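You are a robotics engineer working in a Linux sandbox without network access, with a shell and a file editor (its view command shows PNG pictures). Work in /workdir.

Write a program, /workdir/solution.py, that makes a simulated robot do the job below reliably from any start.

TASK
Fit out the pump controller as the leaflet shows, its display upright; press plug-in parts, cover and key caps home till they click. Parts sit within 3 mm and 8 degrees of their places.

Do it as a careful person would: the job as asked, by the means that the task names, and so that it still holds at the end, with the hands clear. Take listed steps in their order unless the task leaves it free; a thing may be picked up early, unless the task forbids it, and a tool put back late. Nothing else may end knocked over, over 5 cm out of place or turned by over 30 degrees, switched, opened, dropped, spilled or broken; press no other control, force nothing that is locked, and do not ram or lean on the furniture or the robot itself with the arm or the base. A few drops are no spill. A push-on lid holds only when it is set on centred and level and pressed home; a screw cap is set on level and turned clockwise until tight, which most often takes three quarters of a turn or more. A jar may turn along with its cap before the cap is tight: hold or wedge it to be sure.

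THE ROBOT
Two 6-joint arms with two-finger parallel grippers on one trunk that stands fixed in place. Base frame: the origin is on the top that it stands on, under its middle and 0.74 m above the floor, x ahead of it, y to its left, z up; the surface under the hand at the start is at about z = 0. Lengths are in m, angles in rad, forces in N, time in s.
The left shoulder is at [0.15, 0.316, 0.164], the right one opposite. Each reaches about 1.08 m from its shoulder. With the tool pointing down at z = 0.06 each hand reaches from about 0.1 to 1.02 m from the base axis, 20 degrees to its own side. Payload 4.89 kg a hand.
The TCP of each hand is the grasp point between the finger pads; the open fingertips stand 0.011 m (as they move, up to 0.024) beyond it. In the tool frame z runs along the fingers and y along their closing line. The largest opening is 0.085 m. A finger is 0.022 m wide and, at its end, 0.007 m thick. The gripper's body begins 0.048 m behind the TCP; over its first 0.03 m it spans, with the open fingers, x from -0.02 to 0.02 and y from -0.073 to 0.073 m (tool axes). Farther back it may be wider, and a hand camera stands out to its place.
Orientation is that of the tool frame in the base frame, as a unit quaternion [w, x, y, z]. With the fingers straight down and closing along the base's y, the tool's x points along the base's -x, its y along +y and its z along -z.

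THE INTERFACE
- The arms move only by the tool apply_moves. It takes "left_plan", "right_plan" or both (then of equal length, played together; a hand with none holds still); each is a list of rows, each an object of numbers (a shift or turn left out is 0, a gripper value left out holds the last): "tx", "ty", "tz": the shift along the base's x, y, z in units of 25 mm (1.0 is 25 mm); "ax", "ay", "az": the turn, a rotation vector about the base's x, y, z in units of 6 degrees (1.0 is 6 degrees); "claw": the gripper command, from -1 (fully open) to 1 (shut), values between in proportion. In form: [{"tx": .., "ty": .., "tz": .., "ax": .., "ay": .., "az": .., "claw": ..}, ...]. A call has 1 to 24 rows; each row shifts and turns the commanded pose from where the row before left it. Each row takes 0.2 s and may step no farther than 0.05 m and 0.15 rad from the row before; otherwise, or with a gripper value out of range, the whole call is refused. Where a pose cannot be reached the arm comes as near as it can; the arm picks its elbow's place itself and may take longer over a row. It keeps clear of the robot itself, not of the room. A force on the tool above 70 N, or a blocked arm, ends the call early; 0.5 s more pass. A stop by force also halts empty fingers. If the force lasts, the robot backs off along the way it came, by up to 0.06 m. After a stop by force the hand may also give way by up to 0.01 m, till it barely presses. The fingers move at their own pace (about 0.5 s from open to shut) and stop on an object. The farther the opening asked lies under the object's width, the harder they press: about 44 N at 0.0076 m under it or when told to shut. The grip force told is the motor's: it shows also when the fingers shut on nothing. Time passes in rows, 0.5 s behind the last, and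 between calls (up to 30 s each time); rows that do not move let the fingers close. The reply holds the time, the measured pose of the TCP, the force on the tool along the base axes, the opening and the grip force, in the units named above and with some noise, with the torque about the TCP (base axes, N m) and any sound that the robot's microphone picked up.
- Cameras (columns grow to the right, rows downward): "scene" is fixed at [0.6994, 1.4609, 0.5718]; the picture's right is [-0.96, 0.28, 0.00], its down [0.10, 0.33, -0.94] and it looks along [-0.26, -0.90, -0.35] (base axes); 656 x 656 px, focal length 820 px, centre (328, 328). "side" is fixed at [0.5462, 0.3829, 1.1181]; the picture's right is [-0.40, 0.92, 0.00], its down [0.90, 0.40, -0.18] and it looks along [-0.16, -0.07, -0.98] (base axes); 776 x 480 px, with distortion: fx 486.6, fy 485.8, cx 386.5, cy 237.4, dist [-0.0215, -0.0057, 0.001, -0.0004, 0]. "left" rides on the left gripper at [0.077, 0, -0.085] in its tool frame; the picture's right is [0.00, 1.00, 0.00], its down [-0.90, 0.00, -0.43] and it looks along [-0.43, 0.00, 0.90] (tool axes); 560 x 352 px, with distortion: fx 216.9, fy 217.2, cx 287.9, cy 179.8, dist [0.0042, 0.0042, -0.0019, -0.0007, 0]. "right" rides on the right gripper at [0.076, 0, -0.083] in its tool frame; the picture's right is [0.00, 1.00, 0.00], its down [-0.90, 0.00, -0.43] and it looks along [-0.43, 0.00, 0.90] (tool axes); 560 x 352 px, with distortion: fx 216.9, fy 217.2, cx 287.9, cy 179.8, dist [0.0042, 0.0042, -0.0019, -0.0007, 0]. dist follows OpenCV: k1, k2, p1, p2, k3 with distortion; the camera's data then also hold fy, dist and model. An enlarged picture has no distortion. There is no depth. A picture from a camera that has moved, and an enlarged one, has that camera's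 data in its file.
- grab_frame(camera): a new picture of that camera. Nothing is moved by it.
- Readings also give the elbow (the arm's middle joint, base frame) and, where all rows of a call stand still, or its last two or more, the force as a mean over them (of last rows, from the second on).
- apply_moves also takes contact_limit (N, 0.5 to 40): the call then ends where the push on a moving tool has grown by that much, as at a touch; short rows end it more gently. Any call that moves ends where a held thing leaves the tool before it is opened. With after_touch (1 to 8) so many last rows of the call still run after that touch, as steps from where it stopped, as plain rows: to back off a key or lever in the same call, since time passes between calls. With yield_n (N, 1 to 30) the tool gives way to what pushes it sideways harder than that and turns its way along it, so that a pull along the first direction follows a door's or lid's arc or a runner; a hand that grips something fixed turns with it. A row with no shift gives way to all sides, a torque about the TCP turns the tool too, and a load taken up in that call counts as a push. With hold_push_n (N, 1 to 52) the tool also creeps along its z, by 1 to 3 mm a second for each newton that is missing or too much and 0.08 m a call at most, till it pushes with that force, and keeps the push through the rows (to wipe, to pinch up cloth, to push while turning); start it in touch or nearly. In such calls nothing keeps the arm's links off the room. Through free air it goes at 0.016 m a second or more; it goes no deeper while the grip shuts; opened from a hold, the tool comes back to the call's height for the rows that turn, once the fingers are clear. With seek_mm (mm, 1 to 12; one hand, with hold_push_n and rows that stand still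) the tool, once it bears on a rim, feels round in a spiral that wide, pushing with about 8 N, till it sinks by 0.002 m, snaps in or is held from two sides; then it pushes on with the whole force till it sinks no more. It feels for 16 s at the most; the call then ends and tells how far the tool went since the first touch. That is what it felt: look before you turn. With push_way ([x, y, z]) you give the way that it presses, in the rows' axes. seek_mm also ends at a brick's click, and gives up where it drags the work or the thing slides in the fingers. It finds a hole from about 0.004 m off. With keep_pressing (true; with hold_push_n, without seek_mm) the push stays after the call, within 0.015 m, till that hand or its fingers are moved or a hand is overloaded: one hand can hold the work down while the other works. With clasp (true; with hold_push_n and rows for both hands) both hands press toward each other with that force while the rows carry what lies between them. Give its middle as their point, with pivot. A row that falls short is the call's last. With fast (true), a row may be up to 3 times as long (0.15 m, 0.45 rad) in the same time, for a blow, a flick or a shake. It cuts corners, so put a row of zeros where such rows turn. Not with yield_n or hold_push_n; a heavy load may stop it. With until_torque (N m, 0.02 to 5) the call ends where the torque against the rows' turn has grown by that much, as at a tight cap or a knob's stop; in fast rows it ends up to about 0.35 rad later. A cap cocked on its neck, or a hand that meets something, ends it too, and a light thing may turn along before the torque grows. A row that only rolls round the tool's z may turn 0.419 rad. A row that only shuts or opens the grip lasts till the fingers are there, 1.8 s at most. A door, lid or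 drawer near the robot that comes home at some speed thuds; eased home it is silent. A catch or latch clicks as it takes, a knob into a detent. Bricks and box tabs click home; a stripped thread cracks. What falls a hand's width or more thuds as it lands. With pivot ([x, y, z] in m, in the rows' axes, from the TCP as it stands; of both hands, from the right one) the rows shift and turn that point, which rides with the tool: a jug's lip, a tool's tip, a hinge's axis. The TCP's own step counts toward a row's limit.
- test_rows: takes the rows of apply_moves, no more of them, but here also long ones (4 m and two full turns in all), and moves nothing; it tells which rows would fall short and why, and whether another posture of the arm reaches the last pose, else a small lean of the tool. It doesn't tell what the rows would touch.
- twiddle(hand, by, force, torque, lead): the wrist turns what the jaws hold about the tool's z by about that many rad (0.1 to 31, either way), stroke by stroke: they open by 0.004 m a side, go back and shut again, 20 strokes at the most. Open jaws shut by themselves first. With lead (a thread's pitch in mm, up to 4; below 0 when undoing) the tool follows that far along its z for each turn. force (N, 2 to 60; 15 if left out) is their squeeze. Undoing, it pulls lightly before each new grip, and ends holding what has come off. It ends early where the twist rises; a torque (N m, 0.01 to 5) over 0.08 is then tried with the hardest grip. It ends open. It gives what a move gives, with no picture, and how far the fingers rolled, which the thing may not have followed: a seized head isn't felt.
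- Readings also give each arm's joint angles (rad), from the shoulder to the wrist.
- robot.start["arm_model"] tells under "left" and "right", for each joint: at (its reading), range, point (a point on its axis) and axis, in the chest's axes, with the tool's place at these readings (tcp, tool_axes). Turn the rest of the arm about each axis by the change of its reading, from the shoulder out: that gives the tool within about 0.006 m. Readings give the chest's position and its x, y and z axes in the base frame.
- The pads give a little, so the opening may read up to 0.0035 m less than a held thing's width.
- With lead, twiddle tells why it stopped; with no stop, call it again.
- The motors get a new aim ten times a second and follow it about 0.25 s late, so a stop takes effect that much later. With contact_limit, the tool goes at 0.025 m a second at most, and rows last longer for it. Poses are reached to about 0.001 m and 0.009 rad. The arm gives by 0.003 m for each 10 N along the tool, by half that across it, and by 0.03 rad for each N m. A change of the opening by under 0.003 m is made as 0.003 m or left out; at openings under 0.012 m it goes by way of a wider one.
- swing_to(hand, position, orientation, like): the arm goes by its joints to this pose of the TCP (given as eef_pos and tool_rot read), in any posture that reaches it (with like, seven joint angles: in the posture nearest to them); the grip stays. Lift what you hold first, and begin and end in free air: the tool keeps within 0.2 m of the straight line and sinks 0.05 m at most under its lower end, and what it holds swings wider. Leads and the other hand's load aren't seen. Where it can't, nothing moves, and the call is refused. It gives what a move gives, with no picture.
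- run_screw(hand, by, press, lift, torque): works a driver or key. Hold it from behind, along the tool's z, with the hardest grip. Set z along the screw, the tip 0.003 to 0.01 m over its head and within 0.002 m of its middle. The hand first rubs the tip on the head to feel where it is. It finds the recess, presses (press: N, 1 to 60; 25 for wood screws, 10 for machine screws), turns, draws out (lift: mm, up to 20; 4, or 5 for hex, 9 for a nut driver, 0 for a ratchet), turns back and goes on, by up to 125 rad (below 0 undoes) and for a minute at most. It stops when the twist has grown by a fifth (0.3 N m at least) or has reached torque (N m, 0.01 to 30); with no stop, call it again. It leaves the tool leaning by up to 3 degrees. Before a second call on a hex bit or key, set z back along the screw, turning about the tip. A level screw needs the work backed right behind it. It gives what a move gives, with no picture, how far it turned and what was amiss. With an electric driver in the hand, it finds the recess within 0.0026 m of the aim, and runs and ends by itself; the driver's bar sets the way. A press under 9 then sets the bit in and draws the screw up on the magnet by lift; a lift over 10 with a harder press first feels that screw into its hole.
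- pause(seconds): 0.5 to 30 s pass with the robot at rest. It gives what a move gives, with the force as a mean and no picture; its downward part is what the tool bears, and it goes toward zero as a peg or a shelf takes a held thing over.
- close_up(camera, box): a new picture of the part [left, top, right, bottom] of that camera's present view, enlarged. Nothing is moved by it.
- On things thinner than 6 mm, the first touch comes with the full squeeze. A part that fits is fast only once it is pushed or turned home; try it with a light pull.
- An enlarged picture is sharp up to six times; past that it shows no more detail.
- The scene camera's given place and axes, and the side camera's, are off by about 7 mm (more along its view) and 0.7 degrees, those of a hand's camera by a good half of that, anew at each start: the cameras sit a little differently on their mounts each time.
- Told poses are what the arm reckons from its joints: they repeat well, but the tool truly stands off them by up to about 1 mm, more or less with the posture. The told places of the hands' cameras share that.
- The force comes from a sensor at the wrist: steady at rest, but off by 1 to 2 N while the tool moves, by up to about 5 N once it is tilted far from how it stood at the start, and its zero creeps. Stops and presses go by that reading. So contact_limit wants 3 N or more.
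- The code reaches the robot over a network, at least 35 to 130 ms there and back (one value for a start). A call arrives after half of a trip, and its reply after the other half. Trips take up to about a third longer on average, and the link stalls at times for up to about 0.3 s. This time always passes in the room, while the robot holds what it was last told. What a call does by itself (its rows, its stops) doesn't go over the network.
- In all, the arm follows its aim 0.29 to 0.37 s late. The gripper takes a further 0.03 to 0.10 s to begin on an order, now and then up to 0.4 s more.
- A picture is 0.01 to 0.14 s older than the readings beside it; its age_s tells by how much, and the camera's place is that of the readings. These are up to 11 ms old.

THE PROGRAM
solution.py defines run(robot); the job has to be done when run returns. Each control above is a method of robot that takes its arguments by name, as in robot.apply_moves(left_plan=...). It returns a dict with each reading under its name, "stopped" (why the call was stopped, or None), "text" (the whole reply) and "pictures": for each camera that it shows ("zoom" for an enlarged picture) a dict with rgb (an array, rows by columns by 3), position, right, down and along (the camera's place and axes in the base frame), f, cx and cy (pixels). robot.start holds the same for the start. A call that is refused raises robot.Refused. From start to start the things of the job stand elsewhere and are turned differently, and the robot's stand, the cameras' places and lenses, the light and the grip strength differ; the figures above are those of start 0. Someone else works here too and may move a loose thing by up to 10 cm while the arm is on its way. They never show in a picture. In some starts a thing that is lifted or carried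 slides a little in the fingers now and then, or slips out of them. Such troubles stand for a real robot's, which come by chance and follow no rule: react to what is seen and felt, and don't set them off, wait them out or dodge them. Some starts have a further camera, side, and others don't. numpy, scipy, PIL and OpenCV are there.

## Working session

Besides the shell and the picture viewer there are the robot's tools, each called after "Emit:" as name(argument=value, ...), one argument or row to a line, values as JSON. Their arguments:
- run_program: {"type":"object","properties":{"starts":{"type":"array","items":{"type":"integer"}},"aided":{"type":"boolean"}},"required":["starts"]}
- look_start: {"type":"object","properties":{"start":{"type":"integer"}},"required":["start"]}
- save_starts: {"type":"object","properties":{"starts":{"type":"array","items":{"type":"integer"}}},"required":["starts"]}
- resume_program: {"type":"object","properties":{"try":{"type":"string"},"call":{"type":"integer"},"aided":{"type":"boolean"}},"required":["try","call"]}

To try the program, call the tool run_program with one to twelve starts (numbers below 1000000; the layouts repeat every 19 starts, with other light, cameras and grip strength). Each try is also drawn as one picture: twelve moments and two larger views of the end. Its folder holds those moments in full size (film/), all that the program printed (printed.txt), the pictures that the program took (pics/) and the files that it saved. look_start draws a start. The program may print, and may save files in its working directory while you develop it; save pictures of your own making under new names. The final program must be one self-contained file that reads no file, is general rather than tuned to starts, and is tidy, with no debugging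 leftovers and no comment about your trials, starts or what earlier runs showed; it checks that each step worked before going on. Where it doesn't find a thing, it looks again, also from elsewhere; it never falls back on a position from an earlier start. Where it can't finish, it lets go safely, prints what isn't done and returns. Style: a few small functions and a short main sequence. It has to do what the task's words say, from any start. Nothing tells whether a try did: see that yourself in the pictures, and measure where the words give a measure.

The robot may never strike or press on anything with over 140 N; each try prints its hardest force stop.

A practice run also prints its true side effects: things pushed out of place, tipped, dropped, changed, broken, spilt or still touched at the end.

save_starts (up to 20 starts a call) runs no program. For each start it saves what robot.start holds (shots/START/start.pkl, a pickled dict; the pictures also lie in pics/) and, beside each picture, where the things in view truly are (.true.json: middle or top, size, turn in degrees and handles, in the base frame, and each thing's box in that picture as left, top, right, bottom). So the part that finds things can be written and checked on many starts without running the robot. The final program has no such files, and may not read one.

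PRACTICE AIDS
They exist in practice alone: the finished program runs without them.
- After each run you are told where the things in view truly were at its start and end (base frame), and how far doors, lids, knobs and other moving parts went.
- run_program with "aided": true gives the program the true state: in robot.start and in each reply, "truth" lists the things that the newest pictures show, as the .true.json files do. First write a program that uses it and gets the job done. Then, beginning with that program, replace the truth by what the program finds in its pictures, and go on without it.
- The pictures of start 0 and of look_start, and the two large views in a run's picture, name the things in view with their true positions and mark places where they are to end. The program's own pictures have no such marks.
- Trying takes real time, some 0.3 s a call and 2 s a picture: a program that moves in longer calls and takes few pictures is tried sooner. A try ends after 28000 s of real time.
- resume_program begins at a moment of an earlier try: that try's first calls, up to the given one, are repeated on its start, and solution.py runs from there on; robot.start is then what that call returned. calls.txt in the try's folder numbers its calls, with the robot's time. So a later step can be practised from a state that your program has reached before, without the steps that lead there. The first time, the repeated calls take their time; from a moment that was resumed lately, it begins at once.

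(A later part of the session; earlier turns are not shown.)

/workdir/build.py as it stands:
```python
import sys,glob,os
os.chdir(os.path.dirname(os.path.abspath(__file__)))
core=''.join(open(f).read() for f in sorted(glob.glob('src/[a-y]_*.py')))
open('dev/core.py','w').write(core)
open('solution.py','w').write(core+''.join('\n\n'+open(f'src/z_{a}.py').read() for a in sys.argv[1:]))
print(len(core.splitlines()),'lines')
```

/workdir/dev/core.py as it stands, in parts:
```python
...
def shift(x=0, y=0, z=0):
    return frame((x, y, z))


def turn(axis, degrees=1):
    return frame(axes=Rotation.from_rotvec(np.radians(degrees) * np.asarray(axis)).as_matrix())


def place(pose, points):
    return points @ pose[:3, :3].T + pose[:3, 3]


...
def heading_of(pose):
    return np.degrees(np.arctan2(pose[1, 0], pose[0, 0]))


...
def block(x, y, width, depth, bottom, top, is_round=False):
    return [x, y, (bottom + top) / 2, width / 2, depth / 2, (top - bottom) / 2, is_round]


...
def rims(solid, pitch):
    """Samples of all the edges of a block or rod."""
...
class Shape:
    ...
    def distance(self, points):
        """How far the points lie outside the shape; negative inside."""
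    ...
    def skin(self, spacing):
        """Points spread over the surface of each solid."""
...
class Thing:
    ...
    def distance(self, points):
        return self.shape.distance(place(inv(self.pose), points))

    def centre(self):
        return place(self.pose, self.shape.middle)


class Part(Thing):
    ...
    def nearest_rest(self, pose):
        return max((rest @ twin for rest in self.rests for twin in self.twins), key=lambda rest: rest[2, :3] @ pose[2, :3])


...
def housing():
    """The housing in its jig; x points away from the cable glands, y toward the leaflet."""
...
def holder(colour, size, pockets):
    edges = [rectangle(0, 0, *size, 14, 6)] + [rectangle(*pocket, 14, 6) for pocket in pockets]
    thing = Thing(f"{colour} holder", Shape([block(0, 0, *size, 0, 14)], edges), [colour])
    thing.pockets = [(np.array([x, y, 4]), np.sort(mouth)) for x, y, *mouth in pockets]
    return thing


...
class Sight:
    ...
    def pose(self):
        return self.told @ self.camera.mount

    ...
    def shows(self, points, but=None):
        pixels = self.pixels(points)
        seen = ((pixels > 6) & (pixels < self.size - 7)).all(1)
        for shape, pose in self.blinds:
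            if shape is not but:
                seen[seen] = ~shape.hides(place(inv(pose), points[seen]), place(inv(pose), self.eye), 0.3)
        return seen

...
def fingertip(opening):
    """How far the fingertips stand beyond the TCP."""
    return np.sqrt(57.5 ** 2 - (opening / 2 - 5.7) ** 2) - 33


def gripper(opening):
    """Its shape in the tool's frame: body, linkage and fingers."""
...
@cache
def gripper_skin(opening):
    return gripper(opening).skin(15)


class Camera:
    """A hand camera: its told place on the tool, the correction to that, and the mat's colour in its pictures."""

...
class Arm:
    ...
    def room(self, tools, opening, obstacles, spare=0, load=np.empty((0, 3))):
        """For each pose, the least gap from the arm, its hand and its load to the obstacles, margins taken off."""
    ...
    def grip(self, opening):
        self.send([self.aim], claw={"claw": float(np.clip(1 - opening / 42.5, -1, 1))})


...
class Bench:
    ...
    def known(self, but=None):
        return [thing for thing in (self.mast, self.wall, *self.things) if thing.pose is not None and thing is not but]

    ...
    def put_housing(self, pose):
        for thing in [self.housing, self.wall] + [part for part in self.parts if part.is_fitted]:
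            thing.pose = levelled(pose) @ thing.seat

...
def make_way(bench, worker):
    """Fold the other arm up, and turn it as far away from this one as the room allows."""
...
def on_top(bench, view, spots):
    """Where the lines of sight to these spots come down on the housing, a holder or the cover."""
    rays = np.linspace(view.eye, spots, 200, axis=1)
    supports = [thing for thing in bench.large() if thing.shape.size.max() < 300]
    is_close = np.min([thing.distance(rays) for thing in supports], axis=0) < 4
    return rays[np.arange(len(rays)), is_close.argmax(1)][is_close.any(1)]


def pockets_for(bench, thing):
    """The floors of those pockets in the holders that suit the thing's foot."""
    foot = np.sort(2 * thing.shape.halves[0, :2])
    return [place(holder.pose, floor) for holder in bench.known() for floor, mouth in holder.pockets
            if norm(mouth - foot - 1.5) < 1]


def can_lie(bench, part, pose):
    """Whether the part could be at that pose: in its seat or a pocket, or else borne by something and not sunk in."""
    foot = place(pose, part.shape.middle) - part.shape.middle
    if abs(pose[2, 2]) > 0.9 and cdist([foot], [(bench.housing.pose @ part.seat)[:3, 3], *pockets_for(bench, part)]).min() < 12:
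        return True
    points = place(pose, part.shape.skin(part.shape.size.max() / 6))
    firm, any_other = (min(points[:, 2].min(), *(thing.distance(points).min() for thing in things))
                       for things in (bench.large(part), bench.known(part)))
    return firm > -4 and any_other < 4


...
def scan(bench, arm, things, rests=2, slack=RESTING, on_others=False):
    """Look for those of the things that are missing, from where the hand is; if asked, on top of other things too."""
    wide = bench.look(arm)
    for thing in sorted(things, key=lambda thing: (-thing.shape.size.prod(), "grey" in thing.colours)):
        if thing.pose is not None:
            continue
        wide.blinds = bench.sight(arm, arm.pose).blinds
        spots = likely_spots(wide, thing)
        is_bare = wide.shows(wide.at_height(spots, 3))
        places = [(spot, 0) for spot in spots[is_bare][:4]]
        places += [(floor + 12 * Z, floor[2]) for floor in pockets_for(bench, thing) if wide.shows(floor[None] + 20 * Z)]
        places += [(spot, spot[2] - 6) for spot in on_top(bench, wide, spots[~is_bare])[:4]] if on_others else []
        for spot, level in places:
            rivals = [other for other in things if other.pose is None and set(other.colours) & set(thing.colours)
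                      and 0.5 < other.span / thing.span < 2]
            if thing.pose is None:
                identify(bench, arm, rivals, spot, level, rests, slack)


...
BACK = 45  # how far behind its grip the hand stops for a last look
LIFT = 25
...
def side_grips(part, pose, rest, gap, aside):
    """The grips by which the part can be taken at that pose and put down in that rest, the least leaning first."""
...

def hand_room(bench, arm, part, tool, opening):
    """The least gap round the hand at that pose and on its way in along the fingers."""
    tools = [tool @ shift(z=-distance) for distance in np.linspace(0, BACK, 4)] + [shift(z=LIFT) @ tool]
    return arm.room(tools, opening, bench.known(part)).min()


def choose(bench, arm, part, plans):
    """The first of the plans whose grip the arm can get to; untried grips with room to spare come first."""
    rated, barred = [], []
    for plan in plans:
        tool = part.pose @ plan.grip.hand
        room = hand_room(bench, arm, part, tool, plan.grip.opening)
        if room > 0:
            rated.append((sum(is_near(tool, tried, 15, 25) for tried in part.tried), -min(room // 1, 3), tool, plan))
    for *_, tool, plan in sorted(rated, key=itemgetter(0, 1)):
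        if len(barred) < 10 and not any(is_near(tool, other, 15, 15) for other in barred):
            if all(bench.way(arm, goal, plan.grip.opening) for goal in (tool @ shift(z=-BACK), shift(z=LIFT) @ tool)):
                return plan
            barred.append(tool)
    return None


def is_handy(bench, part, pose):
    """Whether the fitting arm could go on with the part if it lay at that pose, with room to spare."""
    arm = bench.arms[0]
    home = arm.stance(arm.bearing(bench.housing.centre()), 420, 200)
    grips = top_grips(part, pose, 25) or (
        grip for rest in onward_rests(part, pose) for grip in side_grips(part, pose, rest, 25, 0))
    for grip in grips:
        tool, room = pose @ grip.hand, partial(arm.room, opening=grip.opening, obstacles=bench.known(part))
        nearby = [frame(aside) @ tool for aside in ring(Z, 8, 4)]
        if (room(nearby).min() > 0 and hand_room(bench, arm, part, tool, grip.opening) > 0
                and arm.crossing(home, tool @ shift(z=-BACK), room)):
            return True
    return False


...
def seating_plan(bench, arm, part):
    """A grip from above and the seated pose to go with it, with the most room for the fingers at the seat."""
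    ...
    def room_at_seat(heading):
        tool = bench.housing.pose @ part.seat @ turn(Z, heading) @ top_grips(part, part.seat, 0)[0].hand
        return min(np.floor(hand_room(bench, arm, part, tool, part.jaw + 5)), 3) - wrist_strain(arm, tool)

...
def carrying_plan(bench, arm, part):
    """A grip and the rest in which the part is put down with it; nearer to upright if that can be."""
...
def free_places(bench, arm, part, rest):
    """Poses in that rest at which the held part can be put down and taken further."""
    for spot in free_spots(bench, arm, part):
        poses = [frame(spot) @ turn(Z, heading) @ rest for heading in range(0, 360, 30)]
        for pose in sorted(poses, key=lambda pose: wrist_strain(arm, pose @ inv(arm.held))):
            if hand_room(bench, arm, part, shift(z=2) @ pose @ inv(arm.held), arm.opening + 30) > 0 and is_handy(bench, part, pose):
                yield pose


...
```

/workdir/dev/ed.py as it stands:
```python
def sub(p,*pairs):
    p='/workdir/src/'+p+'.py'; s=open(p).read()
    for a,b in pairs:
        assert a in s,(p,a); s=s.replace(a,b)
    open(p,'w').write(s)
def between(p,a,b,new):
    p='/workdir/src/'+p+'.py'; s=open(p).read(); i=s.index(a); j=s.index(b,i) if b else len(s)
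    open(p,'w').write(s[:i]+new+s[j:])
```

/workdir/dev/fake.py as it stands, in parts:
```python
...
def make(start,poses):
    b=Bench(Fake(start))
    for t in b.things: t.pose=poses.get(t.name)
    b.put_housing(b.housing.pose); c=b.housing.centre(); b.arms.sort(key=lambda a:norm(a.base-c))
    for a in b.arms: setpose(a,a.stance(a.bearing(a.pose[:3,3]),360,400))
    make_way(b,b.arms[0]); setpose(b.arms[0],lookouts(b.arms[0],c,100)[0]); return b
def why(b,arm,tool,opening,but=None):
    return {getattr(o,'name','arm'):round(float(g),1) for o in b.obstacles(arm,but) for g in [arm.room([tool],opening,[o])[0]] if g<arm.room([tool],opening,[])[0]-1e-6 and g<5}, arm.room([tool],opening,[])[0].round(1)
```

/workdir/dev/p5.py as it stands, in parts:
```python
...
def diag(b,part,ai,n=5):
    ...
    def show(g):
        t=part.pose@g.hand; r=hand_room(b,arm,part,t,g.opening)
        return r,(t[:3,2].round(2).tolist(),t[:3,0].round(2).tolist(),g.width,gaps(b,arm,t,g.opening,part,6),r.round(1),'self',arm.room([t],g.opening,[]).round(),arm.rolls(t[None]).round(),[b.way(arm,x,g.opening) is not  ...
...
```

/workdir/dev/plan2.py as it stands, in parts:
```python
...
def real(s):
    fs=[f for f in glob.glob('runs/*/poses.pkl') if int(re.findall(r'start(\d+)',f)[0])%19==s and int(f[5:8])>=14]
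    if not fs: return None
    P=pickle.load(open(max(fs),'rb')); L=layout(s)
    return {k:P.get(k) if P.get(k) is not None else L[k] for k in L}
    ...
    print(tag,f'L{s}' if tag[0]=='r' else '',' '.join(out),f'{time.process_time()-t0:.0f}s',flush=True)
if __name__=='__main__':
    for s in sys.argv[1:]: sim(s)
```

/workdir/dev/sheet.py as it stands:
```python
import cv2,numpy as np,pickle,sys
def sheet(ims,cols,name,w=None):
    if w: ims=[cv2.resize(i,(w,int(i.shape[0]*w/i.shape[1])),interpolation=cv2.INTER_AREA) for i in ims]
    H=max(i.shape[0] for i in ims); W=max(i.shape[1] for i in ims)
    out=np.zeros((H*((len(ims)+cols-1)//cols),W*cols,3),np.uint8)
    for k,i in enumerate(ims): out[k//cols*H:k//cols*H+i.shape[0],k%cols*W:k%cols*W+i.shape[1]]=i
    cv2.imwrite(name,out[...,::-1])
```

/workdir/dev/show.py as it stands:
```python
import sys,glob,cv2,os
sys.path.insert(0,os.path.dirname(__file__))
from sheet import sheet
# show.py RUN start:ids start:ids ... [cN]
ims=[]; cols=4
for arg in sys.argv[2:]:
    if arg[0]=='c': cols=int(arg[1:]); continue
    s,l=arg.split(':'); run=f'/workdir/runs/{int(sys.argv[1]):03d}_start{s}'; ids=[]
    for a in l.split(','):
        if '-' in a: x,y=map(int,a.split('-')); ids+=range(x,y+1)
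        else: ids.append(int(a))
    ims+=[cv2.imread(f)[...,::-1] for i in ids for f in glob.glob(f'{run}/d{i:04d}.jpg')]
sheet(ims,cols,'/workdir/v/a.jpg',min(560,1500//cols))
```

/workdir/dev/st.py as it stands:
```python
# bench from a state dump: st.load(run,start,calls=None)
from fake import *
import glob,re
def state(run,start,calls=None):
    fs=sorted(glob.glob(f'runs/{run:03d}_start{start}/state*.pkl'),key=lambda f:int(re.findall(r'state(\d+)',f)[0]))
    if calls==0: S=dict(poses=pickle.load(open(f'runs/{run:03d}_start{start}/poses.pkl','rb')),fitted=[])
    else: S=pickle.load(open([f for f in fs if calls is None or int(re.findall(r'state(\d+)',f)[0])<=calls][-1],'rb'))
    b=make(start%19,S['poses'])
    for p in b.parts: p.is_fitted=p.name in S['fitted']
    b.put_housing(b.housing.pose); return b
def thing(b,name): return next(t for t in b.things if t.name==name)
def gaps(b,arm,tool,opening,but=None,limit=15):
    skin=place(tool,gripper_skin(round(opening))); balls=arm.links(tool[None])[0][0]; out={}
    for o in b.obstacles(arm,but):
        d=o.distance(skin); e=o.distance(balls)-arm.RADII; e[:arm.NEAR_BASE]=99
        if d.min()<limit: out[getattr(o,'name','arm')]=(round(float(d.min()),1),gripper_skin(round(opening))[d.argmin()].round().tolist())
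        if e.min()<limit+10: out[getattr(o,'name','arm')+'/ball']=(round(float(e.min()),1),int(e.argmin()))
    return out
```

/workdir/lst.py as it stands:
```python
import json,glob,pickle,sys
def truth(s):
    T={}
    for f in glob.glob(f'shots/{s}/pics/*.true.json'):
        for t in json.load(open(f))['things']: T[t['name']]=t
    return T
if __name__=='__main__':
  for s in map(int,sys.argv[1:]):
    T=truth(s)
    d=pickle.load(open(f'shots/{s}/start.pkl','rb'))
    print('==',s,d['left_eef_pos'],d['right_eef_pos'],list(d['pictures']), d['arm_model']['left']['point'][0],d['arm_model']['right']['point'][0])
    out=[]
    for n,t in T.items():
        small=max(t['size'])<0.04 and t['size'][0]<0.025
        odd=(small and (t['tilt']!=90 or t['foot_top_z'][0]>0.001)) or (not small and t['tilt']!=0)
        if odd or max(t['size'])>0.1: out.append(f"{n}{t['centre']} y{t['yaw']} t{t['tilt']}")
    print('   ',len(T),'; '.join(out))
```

```bash
cd /workdir && grep -n -B8 -A8 "70 N\|force" runs/020_start9/log.txt | grep -v identify | cut -c1-260 | head -60; python3 - <<'E'
import json,glob
from lst import truth
for s in range(19):
    T=truth(s); print(s,[ (k,t['centre'],t['yaw']) for k,t in T.items() if 'holder' in k])
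E
```

```text
122-[324|253] wide #121 left (406.9,226.8,299.3) -z off=0.6 yaw=121.4
124-[328|257] wide #123 left (407.1,226.4,299.9) -z off=0.3 yaw=31.4
126-[338|265] locate grey plug left True ['#125', '#126'] [0.9, 0.96] (646.0,490.1,7.0) +x off=0.0 yaw=167.1 moved [-1.2, 0.6, 1.4] [-0.5, 0.1, 0.6]
127-[338|265] seating_plan grey plug left False 0.0s
128-[352|276] take grey plug left #127 a=1.00 seen [0.1, 0.0, -0.0] [0.0, -0.0, 0.4] width 13.9/14/26 tool (622.4,491.1,51.5) -z off=34.7 yaw=167.7 held [0.4, -0.1, -1.5] [0.5, -0.3, 0.2]
129-[361|280] hold True #128 a=1.00 slid [-0.1, -0.2, -0.0] [-0.1, 0.0, 0.1] w=13.9
130:[367|283]   send {'contact_limit': 3} stopped:  the force on the tool changed by as much as  heard: None F [-2.2, 4.0, 1.8] part in housing (67.2,146.7,-0.4) +z off=0.1 yaw=45.1 []
131-[369|285] put grey plug (461.9,77.1,-0.4) +z off=0.1 yaw=-90.3
132-[378|292] locate grey plug left True ['#129', '#130'] [0.74, 0.91] (462.7,76.4,0.0) +z off=0.0 yaw=-88.1 moved [0.8, -0.7, 0.4] [0.0, 0.1, 2.2]
133-[391|303] take grey plug left #131 a=0.97 seen [-0.1, 0.1, -0.0] [0.0, -0.0, -2.1] width 13.9/14/26 tool (462.5,75.0,65.8) -z off=0.4 yaw=-180.0 held [0.0, -0.1, 0.4] [0.3, -0.3, 0.2]
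134-[395|307] hold True #132 a=0.94 slid [-0.0, 0.2, 0.0] [-0.2, -0.0, 0.1] w=13.9
135-[395|308] housing #133 [-0.9, 0.1, 0.0] [0.0, 0.0, 0.0]
136:[400|311]   send {'contact_limit': 5} stopped: the force on the tool changed by as much as w heard: None F [0.8, 1.0, 1.3] part in housing (-68.0,-30.8,28.6) +z off=0.3 yaw=0.1 []
137-[405|312]   send {'hold_push_n': 33, 'seek_mm': 3} stopped:  it sank and bears again, or is held from two heard: snap F [-0.7, 0.7, 2.2] part in housing (-68.0,-30.3,21.1) +z off=0.6 yaw=0.1 [[0.0005, 0.0006, -0.0074]]
138-[407|315] housing #134 [0.4, -0.3, 0.0] [0.0, 0.0, 0.0]
139-[407|316] proud #135 -0.23968756165290372 a=1.00 
140-[407|316] DONE grey plug cpu 98
141-[415|323] locate orange plug left True ['#136', '#137'] [0.99, 1.0] (548.8,158.7,7.0) +x off=0.0 yaw=-65.8 moved [0.4, 1.3, 0.0] [-0.0, 0.0, -0.0]
142-[415|323] seating_plan orange plug left False 0.0s
143-[438|335] take orange plug left #138 a=1.00 seen [-0.2, -0.1, -0.0] [-0.0, 0.0, -0.2] width 18.7/19/31 tool (551.5,152.6,51.7) -z off=10.2 yaw=-65.9 held [2.2, -0.0, -0.0] [-0.2, -0.1, 0.0]
144-[444|339] hold True #139 a=1.00 slid [0.1, -0.1, 0.1] [-0.1, 0.0, 0.0] w=18.7
145:[450|342]   send {'contact_limit': 3} stopped:  the force on the tool changed by as much as  heard: None F [1.2, 0.1, 1.0] part in housing (-26.5,123.3,6.8) +x off=0.2 yaw=15.3 []
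146-[452|344] put orange plug (511.7,159.4,6.8) +x off=0.2 yaw=-120.1
147-[460|351] locate orange plug left True ['#140', '#141'] [0.98, 0.97] (511.6,159.1,7.0) +x off=0.0 yaw=-120.6 moved [-0.1, -0.2, 0.2] [0.1, -0.1, -0.6]
148-[460|351] seating_plan orange plug left False 0.0s
149-[476|362] take orange plug left #142 a=0.93 seen [-0.9, -0.5, -0.1] [0.0, 0.0, 0.5] width 18.7/19/31 tool (497.1,136.8,53.2) -z off=35.3 yaw=-120.1 held [-0.1, -0.0, 0.3] [0.1, 0.2, 0.0]
150-[483|366] hold True #143 a=0.99 slid [-0.2, -0.1, -0.1] [-0.1, 0.0, 0.1] w=18.7
151:[489|369]   send {'contact_limit': 3} stopped:  the force on the tool changed by as much as  heard: None F [2.9, 0.0, 1.9] part in housing (10.0,129.5,0.9) +z off=0.1 yaw=165.3 []
152-[491|371] put orange plug (490.1,129.3,0.9) +z off=0.1 yaw=29.9
153-[500|378] locate orange plug left True ['#144', '#145'] [1.0, 0.94] (489.3,128.5,0.0) +z off=0.0 yaw=29.6 moved [-0.8, -0.7, -0.9] [-0.1, -0.1, -0.3]
154-[512|389] take orange plug left #146 a=1.00 seen [-0.3, 0.5, -0.0] [-0.0, 0.0, 0.3] width 13.9/14/26 tool (487.8,128.0,64.4) -z off=0.4 yaw=120.0 held [0.4, 0.1, -0.6] [-0.3, 0.0, 0.1]
155-[516|393] hold True #147 a=1.00 slid [-0.4, -0.1, -0.2] [0.1, 0.0, -0.0] w=13.9
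156-[516|394] housing #148 [-0.2, 0.1, 0.0] [0.0, 0.0, 0.0]
157:[521|397]   send {'contact_limit': 5} stopped: the force on the tool changed by as much as w heard: None F [0.7, 1.5, 0.1] part in housing (-67.9,-0.1,30.0) +z off=0.1 yaw=179.9 []
158-[525|398]   send {'hold_push_n': 33, 'seek_mm': 3} stopped:  it sank and bears again, or is held from two heard: snap F [0.3, 1.1, 2.4] part in housing (-68.1,0.5,21.0) +z off=0.8 yaw=179.7 [[0.0007, 0.0001, -0.0071]]
159-[528|401] housing #149 [0.0, -0.1, 0.0] [0.0, 0.0, -0.0]
160-[528|402] proud #150 -0.23827753250859374 a=0.74 
161-[528|402] DONE orange plug cpu 105
162-[536|409] locate green plug left True ['#151', '#152'] [0.93, 0.92] (345.1,382.2,7.0) +x off=0.0 yaw=67.4 moved [-0.4, -0.6, 0.0] [0.0, 0.0, -0.2]
163-[536|409] seating_plan green plug left False 0.0s
164-[554|421] take green plug left #153 a=1.00 seen [0.2, 0.7, -0.1] [0.0, -0.0, 0.2] width 24.0/24/36 tool (354.9,406.1,51.4) -z off=34.9 yaw=67.3 held [-0.7, 0.1, -0.7] [-0.0, -0.1, -0.2]
165-[565|426] hold True #154 a=0.98 slid [-0.5, -0.1, -0.2] [0.0, 0.0, -0.1] w=24.0
166:[570|429]   send {'contact_limit': 3} stopped:  the force on the tool changed by as much as  heard: None F [2.5, -0.1, 2.3] part in housing (-12.1,130.3,-0.4) +z off=0.2 yaw=165.5 []
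167-[573|431] put green plug (506.3,144.2,-0.4) +z off=0.2 yaw=30.1
168-[581|438] locate green plug left True ['#155', '#156'] [0.99, 0.99] (505.6,143.9,0.0) +z off=0.0 yaw=30.7 moved [-0.6, -0.3, 0.4] [-0.2, -0.0, 0.5]
169-[594|449] take green plug left #157 a=1.00 seen [0.3, 0.4, -0.0] [-0.0, -0.0, -0.2] width 13.9/14/26 tool (504.9,144.8,65.3) -z off=0.2 yaw=120.5 held [-0.3, -0.0, 0.2] [0.0, -0.2, 0.0]
170-[598|453] hold True #158 a=1.00 slid [-0.1, -0.1, -0.0] [0.0, -0.0, -0.0] w=13.9
171-[598|454] housing #159 [-0.0, 0.3, 0.0] [0.0, 0.0, -0.0]
172:[602|457]   send {'contact_limit': 5} stopped: the force on the tool changed by as much as w heard: None F [0.7, 0.1, 0.8] part in housing (-68.2,33.0,28.2) +z off=0.2 yaw=179.7 []
173-[606|458]   send {'hold_push_n': 33, 'seek_mm': 3} stopped:  it sank and bears again, or is held from two heard: snap F [-0.4, 0.9, 1.8] part in housing (-68.2,33.5,21.0) +z off=0.2 yaw=179.7 [[0.0004, -0.0002, -0.0073]]
174-[609|461] housing #160 [0.0, -0.1, 0.0] [0.0, 0.0, -0.0]
175-[609|462] proud #161 -0.32256300318274356 a=1.00 
176-[609|462] DONE green plug cpu 109
177-[617|469] locate blue relay left True ['#162', '#163'] [0.98, 0.92] (479.0,446.4,6.5) +x off=0.0 yaw=99.3 moved [-0.4, 0.0, -0.0] [0.0, 0.0, -0.8]
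178-[617|469] seating_plan blue relay left False 0.0s
179-[628|476] MISHAP in take it does not lie as expected
180-[628|476] take blue relay left #164 a=0.20 seen [1.4, -0.9, 0.0] [0.0, 0.0, 2.1] width 32.9/21/33 tool (470.3,496.0,64.5) -z off=35.1 yaw=99.4 held None
181-[638|484] locate blue relay left False ['#165', '#166'] [0.01, 0.01] (480.4,445.5,6.5) +x off=0.0 yaw=101.4 moved [0.0, 0.0, 0.0] [0.0, 0.0, 0.0]
182-[644|487] wide #167 left (477.1,458.1,299.8) -z off=0.2 yaw=155.4
184-[653|495] locate blue relay left True ['#169', '#170'] [0.97, 0.91] (422.1,469.2,6.5) +x off=0.0 yaw=97.5 moved [-0.6, -0.4, 1.5] [-0.2, -0.3, -0.5]
0 []
1 [('black parts holder', [0.566, 0.389, 0.007], -135.0)]
2 []
3 [('black parts holder', [0.566, 0.389, 0.007], -135.0)]
4 []
5 [('black parts holder', [0.566, 0.389, 0.007], -135.0)]
6 []
7 [('black parts holder', [0.566, 0.389, 0.007], -135.0)]
8 []
9 []
10 []
11 []
12 []
13 []
14 []
15 [('grey parts holder', [0.212, 0.092, 0.007], -135.0)]
16 []
17 []
18 []
```

```bash
cd /workdir && grep -n "claw" runs/020_start9/log.txt | cut -c1-260; n=$(grep -n "claw" runs/020_start9/log.txt | head -1 | cut -d: -f1); sed -n "$((n-5)),$((n+10))p" runs/020_start9/log.txt | cut -c1-260; cat runs/020_start9/printed.txt; grep -c "" runs/020_start9/calls.txt
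```

```text
328:[1479|1049]   send {'claw': {'claw': 1.0}} stopped: the force on the tool passed its limit at 70  heard: None F [-0.7, 1.8, 1.3]  []
[1446|1029] housing #270 [-0.0, 0.1, 0.0] [0.0, 0.0, -0.1]
[1446|1030] proud #271 1.5403986042404512 a=0.71 
[1446|1030] DONE black key cap cpu 166
[1457|1038] locate white key cap left True ['#272', '#273'] [0.97, 0.84] (277.6,204.0,6.0) +x off=0.0 yaw=-82.8 moved [-0.0, -0.7, -1.2] [-2.0, -0.2, 1.1]
[1457|1038] seating_plan white key cap left False 0.0s
[1479|1049]   send {'claw': {'claw': 1.0}} stopped: the force on the tool passed its limit at 70  heard: None F [-0.7, 1.8, 1.3]  []
[1480|1050] take white key cap left #274 a=0.95 seen [0.2, 0.5, 0.0] [0.0, 0.0, -1.6] width 27.1/26/38 tool (271.5,191.0,53.7) -z off=20.1 yaw=5.8 held [0.9, 0.0, 1.1] [-0.2, 0.1, 0.1]
[1486|1054] hold True #275 a=0.75 slid [-2.1, -0.5, -0.8] [-0.1, -11.9, 0.1] w=27.1
[1492|1057]   send {'contact_limit': 3} stopped:  the force on the tool changed by as much as  heard: None F [-2.0, 2.9, 2.6] part in housing (176.3,67.3,4.8) +x off=0.4 yaw=104.8 []
[1495|1059] put white key cap (329.6,55.8,4.8) +x off=0.4 yaw=-29.9
[1509|1067] locate white key cap left True ['#276', '#277'] [0.77, 0.85] (328.5,52.7,6.0) -y off=0.0 yaw=-21.9 moved [-1.1, -3.0, 1.2] [80.8, -39.0, 6.5]
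[1509|1067] seating_plan white key cap left False 0.0s
[1526|1078] take white key cap left #278 a=0.96 seen [0.4, 0.3, 0.0] [0.0, 0.0, -1.0] width 12.4/12/24 tool (354.4,44.3,53.8) +x off=45.0 yaw=157.6 held [-0.5, 0.0, 0.7] [-0.3, -0.0, -0.1]
[1534|1082] hold True #279 a=0.90 slid [0.3, -0.2, 0.1] [-0.1, 0.0, 0.1] w=12.4
[1540|1085]   send {'contact_limit': 3} stopped:  the force on the tool changed by as much as  heard: None F [-1.6, 2.8, 2.1] part in housing (67.6,144.7,-0.8) +z off=0.2 yaw=74.3 []
[1543|1087] put white key cap (461.1,78.6,-0.8) +z off=0.2 yaw=-60.4
blue relay: it does not lie as expected
end 1851.4 1293 190
1293
```

```bash
cd /workdir && for r in runs/020_start*; do echo "== $r"; cat $r/printed.txt | sort | uniq -c | sort -rn | head -8; done
```

```text
== runs/020_start1
     10 white key cap: it is nowhere to be seen
      1 grey plug: stopped in row 2 (left hand): the held thing left the tool; the commanded pose is now the measured one
      1 green plug: stopped in row 17 (left hand): the held thing left the tool; the commanded pose is now the measured one
      1 end 3450.3 3027 746
      1 Stopped: the white key cap could not be fitted. Not done: white key cap, yellow key cap, red key cap.
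== runs/020_start10
      1 white key cap: the fingers missed it
      1 orange plug: stopped in row 12 (left hand): the held thing left the tool; the commanded pose is now the measured one
      1 green plug: stopped in row 7 (left hand): the held thing left the tool; the commanded pose is now the measured one
      1 green plug: it does not lie as expected
      1 end 1776.5 1252 138
== runs/020_start11
      1 end 1517.1 1062 111
== runs/020_start12
      1 end 1428.4 1064 100
== runs/020_start13
      1 white key cap: stopped in row 4 (left hand): the held thing left the tool; the commanded pose is now the measured one
      1 flow module: stopped in row 12 (left hand): the held thing left the tool; the commanded pose is now the measured one
      1 end 1829.4 1252 168
== runs/020_start15
      1 green plug: the fingers missed it
      1 end 1714.5 1230 142
== runs/020_start16
      1 yellow key cap: stopped in row 8 (left hand): the held thing left the tool; the commanded pose is now the measured one
      1 grey plug: it does not lie as expected
      1 end 1822.8 1305 154
== runs/020_start17
      1 red key cap: stopped in row 17 (left hand): the held thing left the tool; the commanded pose is now the measured one
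      1 grey plug: stopped in row 24 (left hand): the held thing left the tool; the commanded pose is now the measured one
      1 end 1704.1 1250 135
      1 black key cap: stopped in row 12 (left hand): the held thing left the tool; the commanded pose is now the measured one
      1 black key cap: it does not lie as expected
== runs/020_start18
      1 orange plug: it does not lie as expected
      1 end 1539.4 1130 121
      1 black relay: stopped in row 2 (left hand): the held thing left the tool; the commanded pose is now the measured one
      1 black key cap: stopped in row 20 (left hand): the held thing left the tool; the commanded pose is now the measured one
== runs/020_start8
     10 red key cap: the fingers met something
      1 grey plug: the fingers missed it
      1 end 1969.1 1336 263
      1 Stopped: the red key cap could not be fitted. Not done: red key cap.
== runs/020_start9
      1 end 1851.4 1293 190
      1 blue relay: it does not lie as expected
```

```bash
cd /workdir && python3 dev/show.py 20 9:272-275 c2; sed -n 1047,1051p runs/020_start9/calls.txt | cut -c1-400
```

```text
1047 1474.9 s apply_moves
1048 1477.5 s apply_moves
1049 1478.6 s apply_moves
1050 1479.8 s apply_moves
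1051 1480.2 s test_rows
```

View /workdir/v/a.jpg

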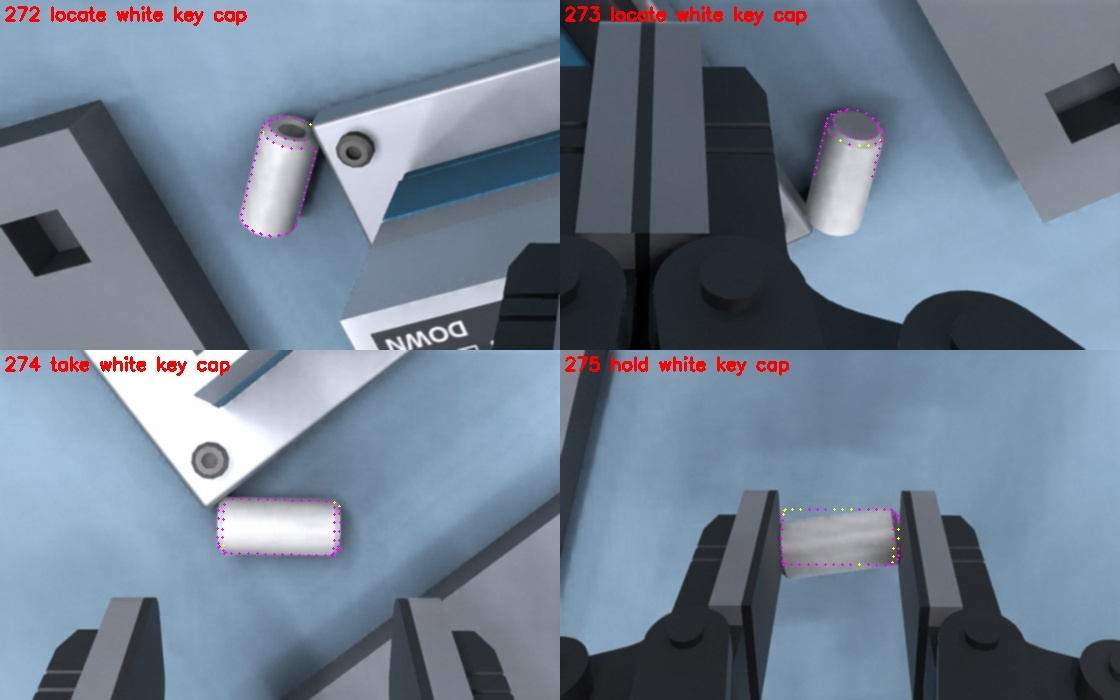

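```bash
cd /workdir
python3 - <<'E'
import sys; sys.path.insert(0,'dev')
from ed import *
sub('d_arm',('''def gripper_skin(opening):
    return gripper(opening).skin(15)
''','''def gripper_skin(opening):
    """Points on the gripper; they lie closest along the edges of the fingers."""
    tip = fingertip(opening)
    fingers = [rims(block(0, side * (opening + 7) / 2, 22, 7, tip - 30, tip), 2.5)[:, :3] for side in (-1, 1)]
    return np.vstack([gripper(opening).skin(15), *fingers])
'''))
sub('e_bench',('''    """The floors of those pockets in the holders that suit the thing's foot."""
    foot = np.sort(2 * thing.shape.halves[0, :2])
    return [place(holder.pose, floor) for holder in bench.known() for floor, mouth in holder.pockets
            if norm(mouth - foot - 1.5) < 1]
''','''    """The floors of those pockets in the holders that the thing's foot goes into."""
    foot = np.sort(2 * thing.shape.halves[0, :2])
    return [place(holder.pose, floor) for holder in bench.known() for floor, mouth in holder.pockets if all(mouth > foot)]
'''),
('''        places += [(floor + 12 * Z, floor[2]) for floor in pockets_for(bench, thing) if wide.shows(floor[None] + 20 * Z)]
        places += [(spot, spot[2] - 6) for spot in on_top(bench, wide, spots[~is_bare])[:4]] if on_others else []
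''','''        if on_others:
            places += [(spot, spot[2] - 6) for spot in on_top(bench, wide, spots[~is_bare])[:4]]
            places += [(floor + 12 * Z, floor[2]) for floor in pockets_for(bench, thing) if wide.shows(floor[None] + 20 * Z)]
'''),('.min() < 12:','.min() < 14:'))
sub('f_job',('''def hand_room(bench, arm, part, tool, opening):
    """The least gap round the hand at that pose and on its way in along the fingers."""
    tools = [tool @ shift(z=-distance) for distance in np.linspace(0, BACK, 4)] + [shift(z=LIFT) @ tool]
    return arm.room(tools, opening, bench.known(part)).min()
''','''def hand_room(bench, arm, part, tool, width, opening):
    """The least gap round the hand: open on its way to that pose along the fingers, and shut to the width from there up."""
    way_in = [tool @ shift(z=-distance) for distance in np.linspace(0, BACK, 4)]
    way_up = [shift(z=height) @ tool for height in (0, LIFT / 2, LIFT)]
    return min(arm.room(way_in, opening, bench.known(part)).min(), arm.room(way_up, width, bench.known(part)).min())
'''),
('room = hand_room(bench, arm, part, tool, plan.grip.opening)','room = hand_room(bench, arm, part, tool, plan.grip.width, plan.grip.opening)'),
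('hand_room(bench, arm, part, tool, grip.opening) > 0','hand_room(bench, arm, part, tool, grip.width, grip.opening) > 0'),
('hand_room(bench, arm, part, tool, part.jaw + 5)','hand_room(bench, arm, part, tool, part.jaw, part.jaw + 5)'),
('''            if hand_room(bench, arm, part, shift(z=2) @ pose @ inv(arm.held), arm.opening + 30) > 0 and is_handy(bench, part, pose):
''','''            tool = shift(z=2) @ pose @ inv(arm.held)
            if hand_room(bench, arm, part, tool, arm.opening, arm.opening + 30) > 0 and is_handy(bench, part, pose):
'''))
E
sed -i 's/hand_room(b,arm,part,t,g.opening)/hand_room(b,arm,part,t,g.width,g.opening)/' dev/p5.py
python3 build.py dev && cat > dev/h2.py <<'E'
from st import *
print(len(gripper_skin(30)))
for run,start,calls,name in [(20,8,None,'red key cap'),(20,9,1030,'white key cap'),(20,18,0,'red key cap')]:
    b=state(run,start,calls); p=thing(b,name); print(name,p.centre())
    for ai in (0,1):
        arm=b.arms[ai]; make_way(b,arm); t=time.time(); plan=carrying_plan(b,arm,p)
        if plan:
            g=plan.grip; tool=p.pose@g.hand; print(ai,g.width,g.opening,tool[:3,2].round(2).tolist(),hand_room(b,arm,p,tool,g.width,g.opening),gaps(b,arm,tool,g.opening,p),plan.goal[2,:3],round(time.time()-t,1))
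        else: print(ai,None,round(time.time()-t,1))
E
python3 dev/h2.py
```

```text
1463 lines
934
red key cap [87.2 59.5  6. ]
0 None 12.0
1 None 11.5
white key cap [279.  191.8   6.7]
0 26.0 31.0 [0.34, 0.07, -0.94] 1.096607756328189 {'housing': (2.6, [7.0, -16.0, 24.0]), 'grey holder': (3.8, [-11.0, 22.0, 10.0])} [1. 0. 0.] 3.5
1 26.0 31.0 [0.34, 0.07, -0.94] 1.096607756328189 {'housing': (2.6, [7.0, -16.0, 24.0]), 'grey holder': (3.8, [-11.0, 22.0, 10.0])} [1. 0. 0.] 3.5
red key cap [86.7 56.6  6. ]
0 26.0 38.0 [-0.27, -0.2, -0.94] 2.993611347075742 {'mast/ball': (20.2, 18)} [1. 0. 0.] 2.6
1 26.0 38.0 [-0.38, -0.28, -0.88] 2.993611192653443 {'grey holder': (13.9, [-11.0, -19.0, 2.0])} [1. 0. 0.] 2.5
```

```bash
cd /workdir && cat > dev/h3.py <<'E'
from st import *
b=state(20,8); p=thing(b,'red key cap')
core.LEANS=(0,5,-5,10,-10,15,-15,20,-20,28,-28)
for ai in (0,1):
    arm=b.arms[ai]; make_way(b,arm); R=[]
    for aside in (0,3,-3,6,-6,8,-8):
        for g in side_grips(p,p.pose,p.nearest_rest(p.pose),5,aside):
            t=p.pose@g.hand; R.append((hand_room(b,arm,p,t,g.width,g.opening),aside,g,t))
    R.sort(key=lambda x:-x[0])
    for r,a,g,t in R[:8]: print(ai,round(r,1),a,g.width,t[:3,2].round(2).tolist(),t[:3,0].round(2).tolist(),why(b,arm,t,g.opening,p),gaps(b,arm,t,g.opening,p,12))
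E
python3 dev/h3.py; ls runs/020_start8/pics | head -5; ls runs/020_start8/film | head -20
```

```text
0 1.3 8 26.0 [-0.11, -0.24, -0.97] [-0.4, -0.88, 0.26] ({'mast': 2.0, 'grey holder': 1.3}, np.float64(3.4)) {'mast/ball': (15.2, 17), 'grey holder': (2.8, [-11.0, -22.0, 11.0])}
0 0.5 8 26.0 [-0.14, -0.31, -0.94] [-0.39, -0.86, 0.34] ({'grey holder': 0.5}, np.float64(3.4)) {'mast/ball': (19.9, 18), 'grey holder': (2.2, [-11.0, -22.0, 11.0])}
0 0.5 8 26.0 [-0.14, -0.31, -0.94] [0.39, 0.86, -0.34] ({'mast': 1.5, 'grey holder': 0.5}, np.float64(3.4)) {'mast': (11.5, [-56.0, -6.0, -72.0]), 'grey holder': (2.2, [11.0, 22.0, 11.0])}
0 -0.5 6 26.0 [-0.11, -0.24, -0.97] [-0.4, -0.88, 0.26] ({'grey holder': -0.5}, np.float64(3.4)) {'mast/ball': (15.5, 18), 'grey holder': (1.0, [-11.0, -22.0, 11.0])}
0 -1.2 6 26.0 [-0.14, -0.31, -0.94] [-0.39, -0.86, 0.34] ({'grey holder': -1.2}, np.float64(3.4)) {'mast/ball': (19.9, 18), 'grey holder': (0.4, [-11.0, -22.0, 11.0])}
0 -1.2 6 26.0 [-0.14, -0.31, -0.94] [0.39, 0.86, -0.34] ({'mast': 2.4, 'grey holder': -1.2}, np.float64(3.4)) {'grey holder': (0.4, [11.0, 22.0, 11.0])}
0 -2.4 3 26.0 [-0.11, -0.24, -0.97] [-0.4, -0.88, 0.26] ({'grey holder': -2.2}, np.float64(3.4)) {'mast/ball': (15.5, 18), 'grey holder': (-1.1, [-11.0, -22.0, 15.0])}
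0 -2.7 3 26.0 [-0.14, -0.31, -0.94] [-0.39, -0.86, 0.34] ({'grey holder': -2.4}, np.float64(3.4)) {'mast/ball': (19.9, 18), 'grey holder': (-1.3, [-11.0, -22.0, 15.0])}
1 1.3 8 26.0 [-0.11, -0.24, -0.97] [-0.4, -0.88, 0.26] ({'mast': 2.0, 'grey holder': 1.3}, np.float64(3.4)) {'mast/ball': (15.2, 17), 'grey holder': (2.8, [-11.0, -22.0, 11.0])}
1 0.5 8 26.0 [-0.14, -0.31, -0.94] [-0.39, -0.86, 0.34] ({'grey holder': 0.5}, np.float64(3.4)) {'mast/ball': (19.9, 18), 'grey holder': (2.2, [-11.0, -22.0, 11.0])}
1 -0.5 6 26.0 [-0.11, -0.24, -0.97] [-0.4, -0.88, 0.26] ({'grey holder': -0.5}, np.float64(3.4)) {'mast/ball': (15.5, 18), 'grey holder': (1.0, [-11.0, -22.0, 11.0])}
1 -1.2 6 26.0 [-0.14, -0.31, -0.94] [-0.39, -0.86, 0.34] ({'grey holder': -1.2}, np.float64(3.4)) {'mast/ball': (19.9, 18), 'grey holder': (0.4, [-11.0, -22.0, 11.0])}
1 -2.4 3 26.0 [-0.11, -0.24, -0.97] [-0.4, -0.88, 0.26] ({'grey holder': -2.2}, np.float64(3.4)) {'mast/ball': (15.5, 18), 'grey holder': (-1.1, [-11.0, -22.0, 15.0])}
1 -4.4 0 26.0 [-0.11, -0.24, -0.97] [-0.4, -0.88, 0.26] ({'grey holder': -4.4}, np.float64(3.4)) {'mast/ball': (15.5, 18), 'grey holder': (-3.4, [-11.0, -22.0, 17.0])}
1 -4.4 0 26.0 [-0.07, -0.16, -0.98] [-0.41, -0.9, 0.17] ({'mast': -4.0, 'grey holder': -4.4}, np.float64(3.4)) {'mast': (10.9, [40.0, 0.0, -72.0]), 'mast/ball': (6.0, 17), 'grey holder': (-3.4, [-11.0, -22.0, 17.0])}
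1 -4.8 0 26.0 [-0.19, -0.43, -0.88] [-0.37, -0.8, 0.47] ({'mast': -2.8, 'grey holder': -4.8}, np.float64(3.3)) {'mast/ball': (7.2, 15), 'grey holder': (-3.7, [-11.0, -22.0, 15.0])}
000_left.json
000_left.png
000_right.json
000_right.png
000_scene.json
00_0s.png
01_56s.png
02_105s.png
03_173s.png
04_275s.png
05_423s.png
06_683s.png
07_849s.png
08_1053s.png
09_1303s.png
10_1608s.png
11_1969s.png
```

```bash
cd /workdir && cat > dev/h4.py <<'E'
from plan2 import *
allg=[]
for s in range(19):
    P=real(s)
    if P is None: print(s,None); continue
    b=make(s,P); out=[]
    for p in b.parts:
        pts=place(p.pose,p.shape.skin(3)); g,n=min((t.distance(pts).min(),t.name) for t in b.known(p))
        allg.append(g)
        if g<12: out.append(f'{p.name}:{g:.0f}({n})')
    print(s,[np.round([*thing(b,n).pose[:2,3],heading_of(thing(b,n).pose)]).tolist() for n in ('black holder','grey holder','cover')],out)
print(np.percentile(allg,[1,2,5,10,20,50]))
E
python3 dev/h4.py; cat dev/plan.py | head -40
```

```text
0 [[567.0, 390.0, -135.0], [214.0, 91.0, -135.0], [414.0, -120.0, -37.0]] ['white key cap:1(housing)']
1 [[565.0, 389.0, -135.0], [196.0, 49.0, -144.0], [313.0, -108.0, -127.0]] ['white key cap:-7(grey holder)']
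2 [[374.0, -74.0, -90.0], [335.0, -534.0, -90.0], [618.0, -460.0, -15.0]] ['red key cap:5(housing)']
3 [[566.0, 390.0, -135.0], [229.0, 100.0, -122.0], [397.0, -126.0, 19.0]] ['display:-3(grey holder)', 'yellow key cap:1(housing)']
4 [[565.0, 390.0, -135.0], [212.0, 92.0, -135.0], [353.0, -118.0, -124.0]] []
5 [[565.0, 388.0, -135.0], [212.0, 90.0, -135.0], [296.0, -33.0, -135.0]] []
6 [[625.0, 331.0, -147.0], [212.0, 92.0, -135.0], [343.0, -44.0, -44.0]] ['blue relay:12(housing)', 'red fuse:0(black holder)']
7 [[565.0, 389.0, -135.0], [179.0, 76.0, -140.0], [403.0, -105.0, 129.0]] ['grey plug:2(black holder)', 'black relay:3(housing)', 'red key cap:9(grey holder)']
8 [[566.0, 390.0, -135.0], [174.0, 120.0, -121.0], [364.0, -70.0, 129.0]] ['blue relay:4(black holder)', 'display:8(housing)', 'red key cap:3(grey holder)']
9 [[567.0, 387.0, -135.0], [211.0, 91.0, -135.0], [390.0, -127.0, 131.0]] ['grey plug:-3(white key cap)', 'white key cap:-2(grey plug)']
10 [[566.0, 389.0, -135.0], [213.0, 92.0, -135.0], [311.0, -81.0, -37.0]] ['display:1(housing)']
11 [[566.0, 389.0, -135.0], [213.0, 92.0, -135.0], [353.0, -80.0, 128.0]] ['yellow fuse:11(black holder)']
12 [[566.0, 390.0, -135.0], [212.0, 92.0, -135.0], [296.0, -59.0, 39.0]] []
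13 [[530.0, 354.0, -135.0], [177.0, 56.0, -135.0], [295.0, -86.0, 148.0]] []
14 [[565.0, 390.0, -135.0], [212.0, 90.0, -135.0], [428.0, -82.0, -179.0]] []
15 [[565.0, 388.0, -135.0], [211.0, 92.0, -135.0], [337.0, -124.0, -18.0]] ['orange plug:0(black holder)']
16 [[567.0, 389.0, -135.0], [212.0, 92.0, -135.0], [265.0, -67.0, -155.0]] ['blue relay:2(housing)', 'display:-1(grey holder)']
17 [[566.0, 388.0, -135.0], [212.0, 91.0, -135.0], [379.0, -55.0, 50.0]] []
18 [[564.0, 389.0, -135.0], [211.0, 91.0, -135.0], [338.0, -134.0, -78.0]] []
[-1.7  0.1  3.9 15.5 22.2 32.3]
# offline planning test on the layouts
from fake import *
from lst import truth
N={'grey plug':'grey terminal plug','orange plug':'orange terminal plug','green plug':'green terminal plug','flow module':'purple flow module','capacitor':'white capacitor','display':'display module','cover':'controller cover'}
def layout(s,rng=None):
    T=truth(s); P={}
    hy=-90 if s==2 else -135
    hc=np.array(T['controller housing']['centre'])*1000 if 'controller housing' in T else np.array([412,235,0.]) if s!=2 else np.array([370,-270,0.])
    if 'controller housing' in T: hy=T['controller housing']['yaw']
    H=shift(*hc[:2])@turn(Z,hy)@shift(x=7.5); P['housing']=H
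    H0=shift(406.8,230.6)@turn(Z,-135)
    P['black holder']=H@inv(H0)@shift(566.1,389.8)@turn(Z,-135); P['grey holder']=H@inv(H0)@shift(211.9,92.8)@turn(Z,-135)
    lf=furnishings()[0]
    if 'controller leaflet' in T:
        t=T['controller leaflet']; P['leaflet']=shift(*np.array(t['centre'][:2])*1000)@turn(Z,t['yaw'])@lf.rests[0]
    else: P['leaflet']=H@inv(H0)@shift(662,131)@turn(Z,-133)@lf.rests[0]
    for p in parts_in_order():
        t=T.get(N.get(p.name,p.name))
        if t is None: print('no truth',s,p.name); continue
        c=np.array(t['centre'])*1000
        if t['tilt']<45:
            P[p.name]=shift(*c[:2],max(0,c[2]-p.shape.size[2]/2) if t['foot_top_z'][0]>0.002 else 0)@turn(Z,t['yaw']+(90 if p.name=='display' else 0))
        else:
            hz=t['yaw']+(-90 if 'fuse' in p.name else 180); r=p.rests[1]
            P[p.name]=shift(*c[:2])@turn(Z,hz-np.degrees(np.arctan2(r[1,2],r[0,2])))@r
    return P
def sim(s):
    b=make(s,layout(s)); b.put_housing(b.housing.pose); out=[]; t0=time.process_time()
    core.calibrate=lambda b,a:None
    Bench.look=lambda b,a,*k:b.sight(a,a.pose)
    for part in b.parts:
        if part.pose is None: continue
        steps=''; arm=b.arms[0]; t1=time.process_time()
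        try:
            n=len(close_views(b,arm,part))
            if n<2: steps+=f'v{n}'
            for k in range(5):
                arm=b.arms[0]; plan=seating_plan(b,arm,part)
                if plan:
                    g,seat=plan; setpose(arm,shift(z=LIFT)@part.pose@g.hand,g.width); arm.held=inv(g.hand)
```

```bash
cd /workdir && nproc && free -g | head -2 && cat > dev/tight.py <<'E'
# parts placed hard by another thing: is there a plan?
from plan2 import *
def case(seed):
    rng=np.random.default_rng(seed); s=int(rng.integers(19)); b=make(s,real(s))
    k=int(rng.choice([0,1,2,3,4,5,6,7,8,9,11,12,13,14])); p=b.parts[k]
    for q in b.parts[:k]: q.is_fitted=True
    b.put_housing(b.housing.pose)
    Ls=[real(j) for j in range(19) if (j==2)==(s==2)]
    while True:
        L=Ls[rng.integers(len(Ls))]; names=[n for n in L if n not in ('cover','housing','leaflet') and 'holder' not in n]
        src=L[p.name if s!=2 else names[rng.integers(len(names))]]
        xy=(b.housing.pose@inv(L['housing'])@src)[:2,3]+rng.normal(0,40,2)
        rest=p.rests[0] if p.name in('display','capacitor') else p.rests[1]
        pose=shift(*xy)@turn(Z,rng.uniform(0,360))@rest; pts=place(pose,p.shape.skin(3))
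        g,n=min((t.distance(pts).min(),t.name) for t in b.known(p))
        if 0.3<g<4 and min(norm((pts-a.base)[:,:2],axis=1).min() for a in b.arms)>100 and n not in('leaflet','wall','mast'): p.pose=pose; return s,b,p,g,n
def one(seed):
    s,b,p,g,n=case(seed); t=time.process_time(); r='none'
    if seating_plan(b,b.arms[0],p): r='seat'
    elif carrying_plan(b,b.arms[0],p): r='carry'
    else:
        make_way(b,b.arms[1])
        if carrying_plan(b,b.arms[1],p): r='helper'
    print(seed,s,p.name,p.centre().round()[:2],round(g,1),n,r,round(time.process_time()-t),flush=True)
if __name__=='__main__':
    for seed in range(*map(int,sys.argv[1:])): one(seed)
E
export OMP_NUM_THREADS=1; for i in 0 1; do timeout 560 python3 dev/tight.py $i 200 2 > v/tight$i.txt 2>&1 & done; wait; cat v/tight[01].txt | awk '{print $(NF-1)}' | sort | uniq -c; grep -h none v/tight[01].txt
```

```text
2
               total        used        free      shared  buff/cache   available
Mem:               3           0           3           0           0           3
    123 carry
      5 helper
     24 none
     27 seat
6 8 red fuse [516. 152.] 0.6 display none 16
12 11 blue relay [609. 302.] 0.4 black holder none 16
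16 10 red fuse [621. 316.] 1.4 black holder none 16
20 16 blue relay [459. 411.] 0.6 black holder none 16
34 1 grey plug [264. 214.] 3.7 housing none 22
42 1 black key cap [392.  95.] 3.0 housing none 34
74 3 yellow key cap [326. 129.] 2.8 grey holder none 33
120 6 white key cap [118.  44.] 0.7 grey holder none 24
132 16 orange plug [613. 302.] 2.3 black holder none 18
150 9 grey plug [246. 192.] 1.1 grey holder none 19
156 18 orange plug [523. 223.] 3.3 housing none 24
1 8 red fuse [614. 306.] 1.5 black holder none 15
5 12 white key cap [160.   4.] 0.4 grey holder none 23
9 8 yellow key cap [129.  29.] 1.0 grey holder none 24
19 11 black relay [533. 285.] 3.0 black holder none 21
47 1 black key cap [122. -13.] 0.9 grey holder none 25
53 14 grey plug [452. 394.] 1.2 black holder none 17
75 12 green plug [529. 299.] 1.3 black holder none 21
99 18 red fuse [447.  47.] 3.9 display none 17
119 8 red key cap [134.  26.] 3.7 grey holder none 26
125 8 white key cap [74. 78.] 0.6 grey holder none 25
159 16 white key cap [187. 157.] 2.7 grey holder none 25
167 14 orange plug [490. 190.] 1.5 housing none 24
169 17 yellow fuse [390. 353.] 3.2 display none 22
```

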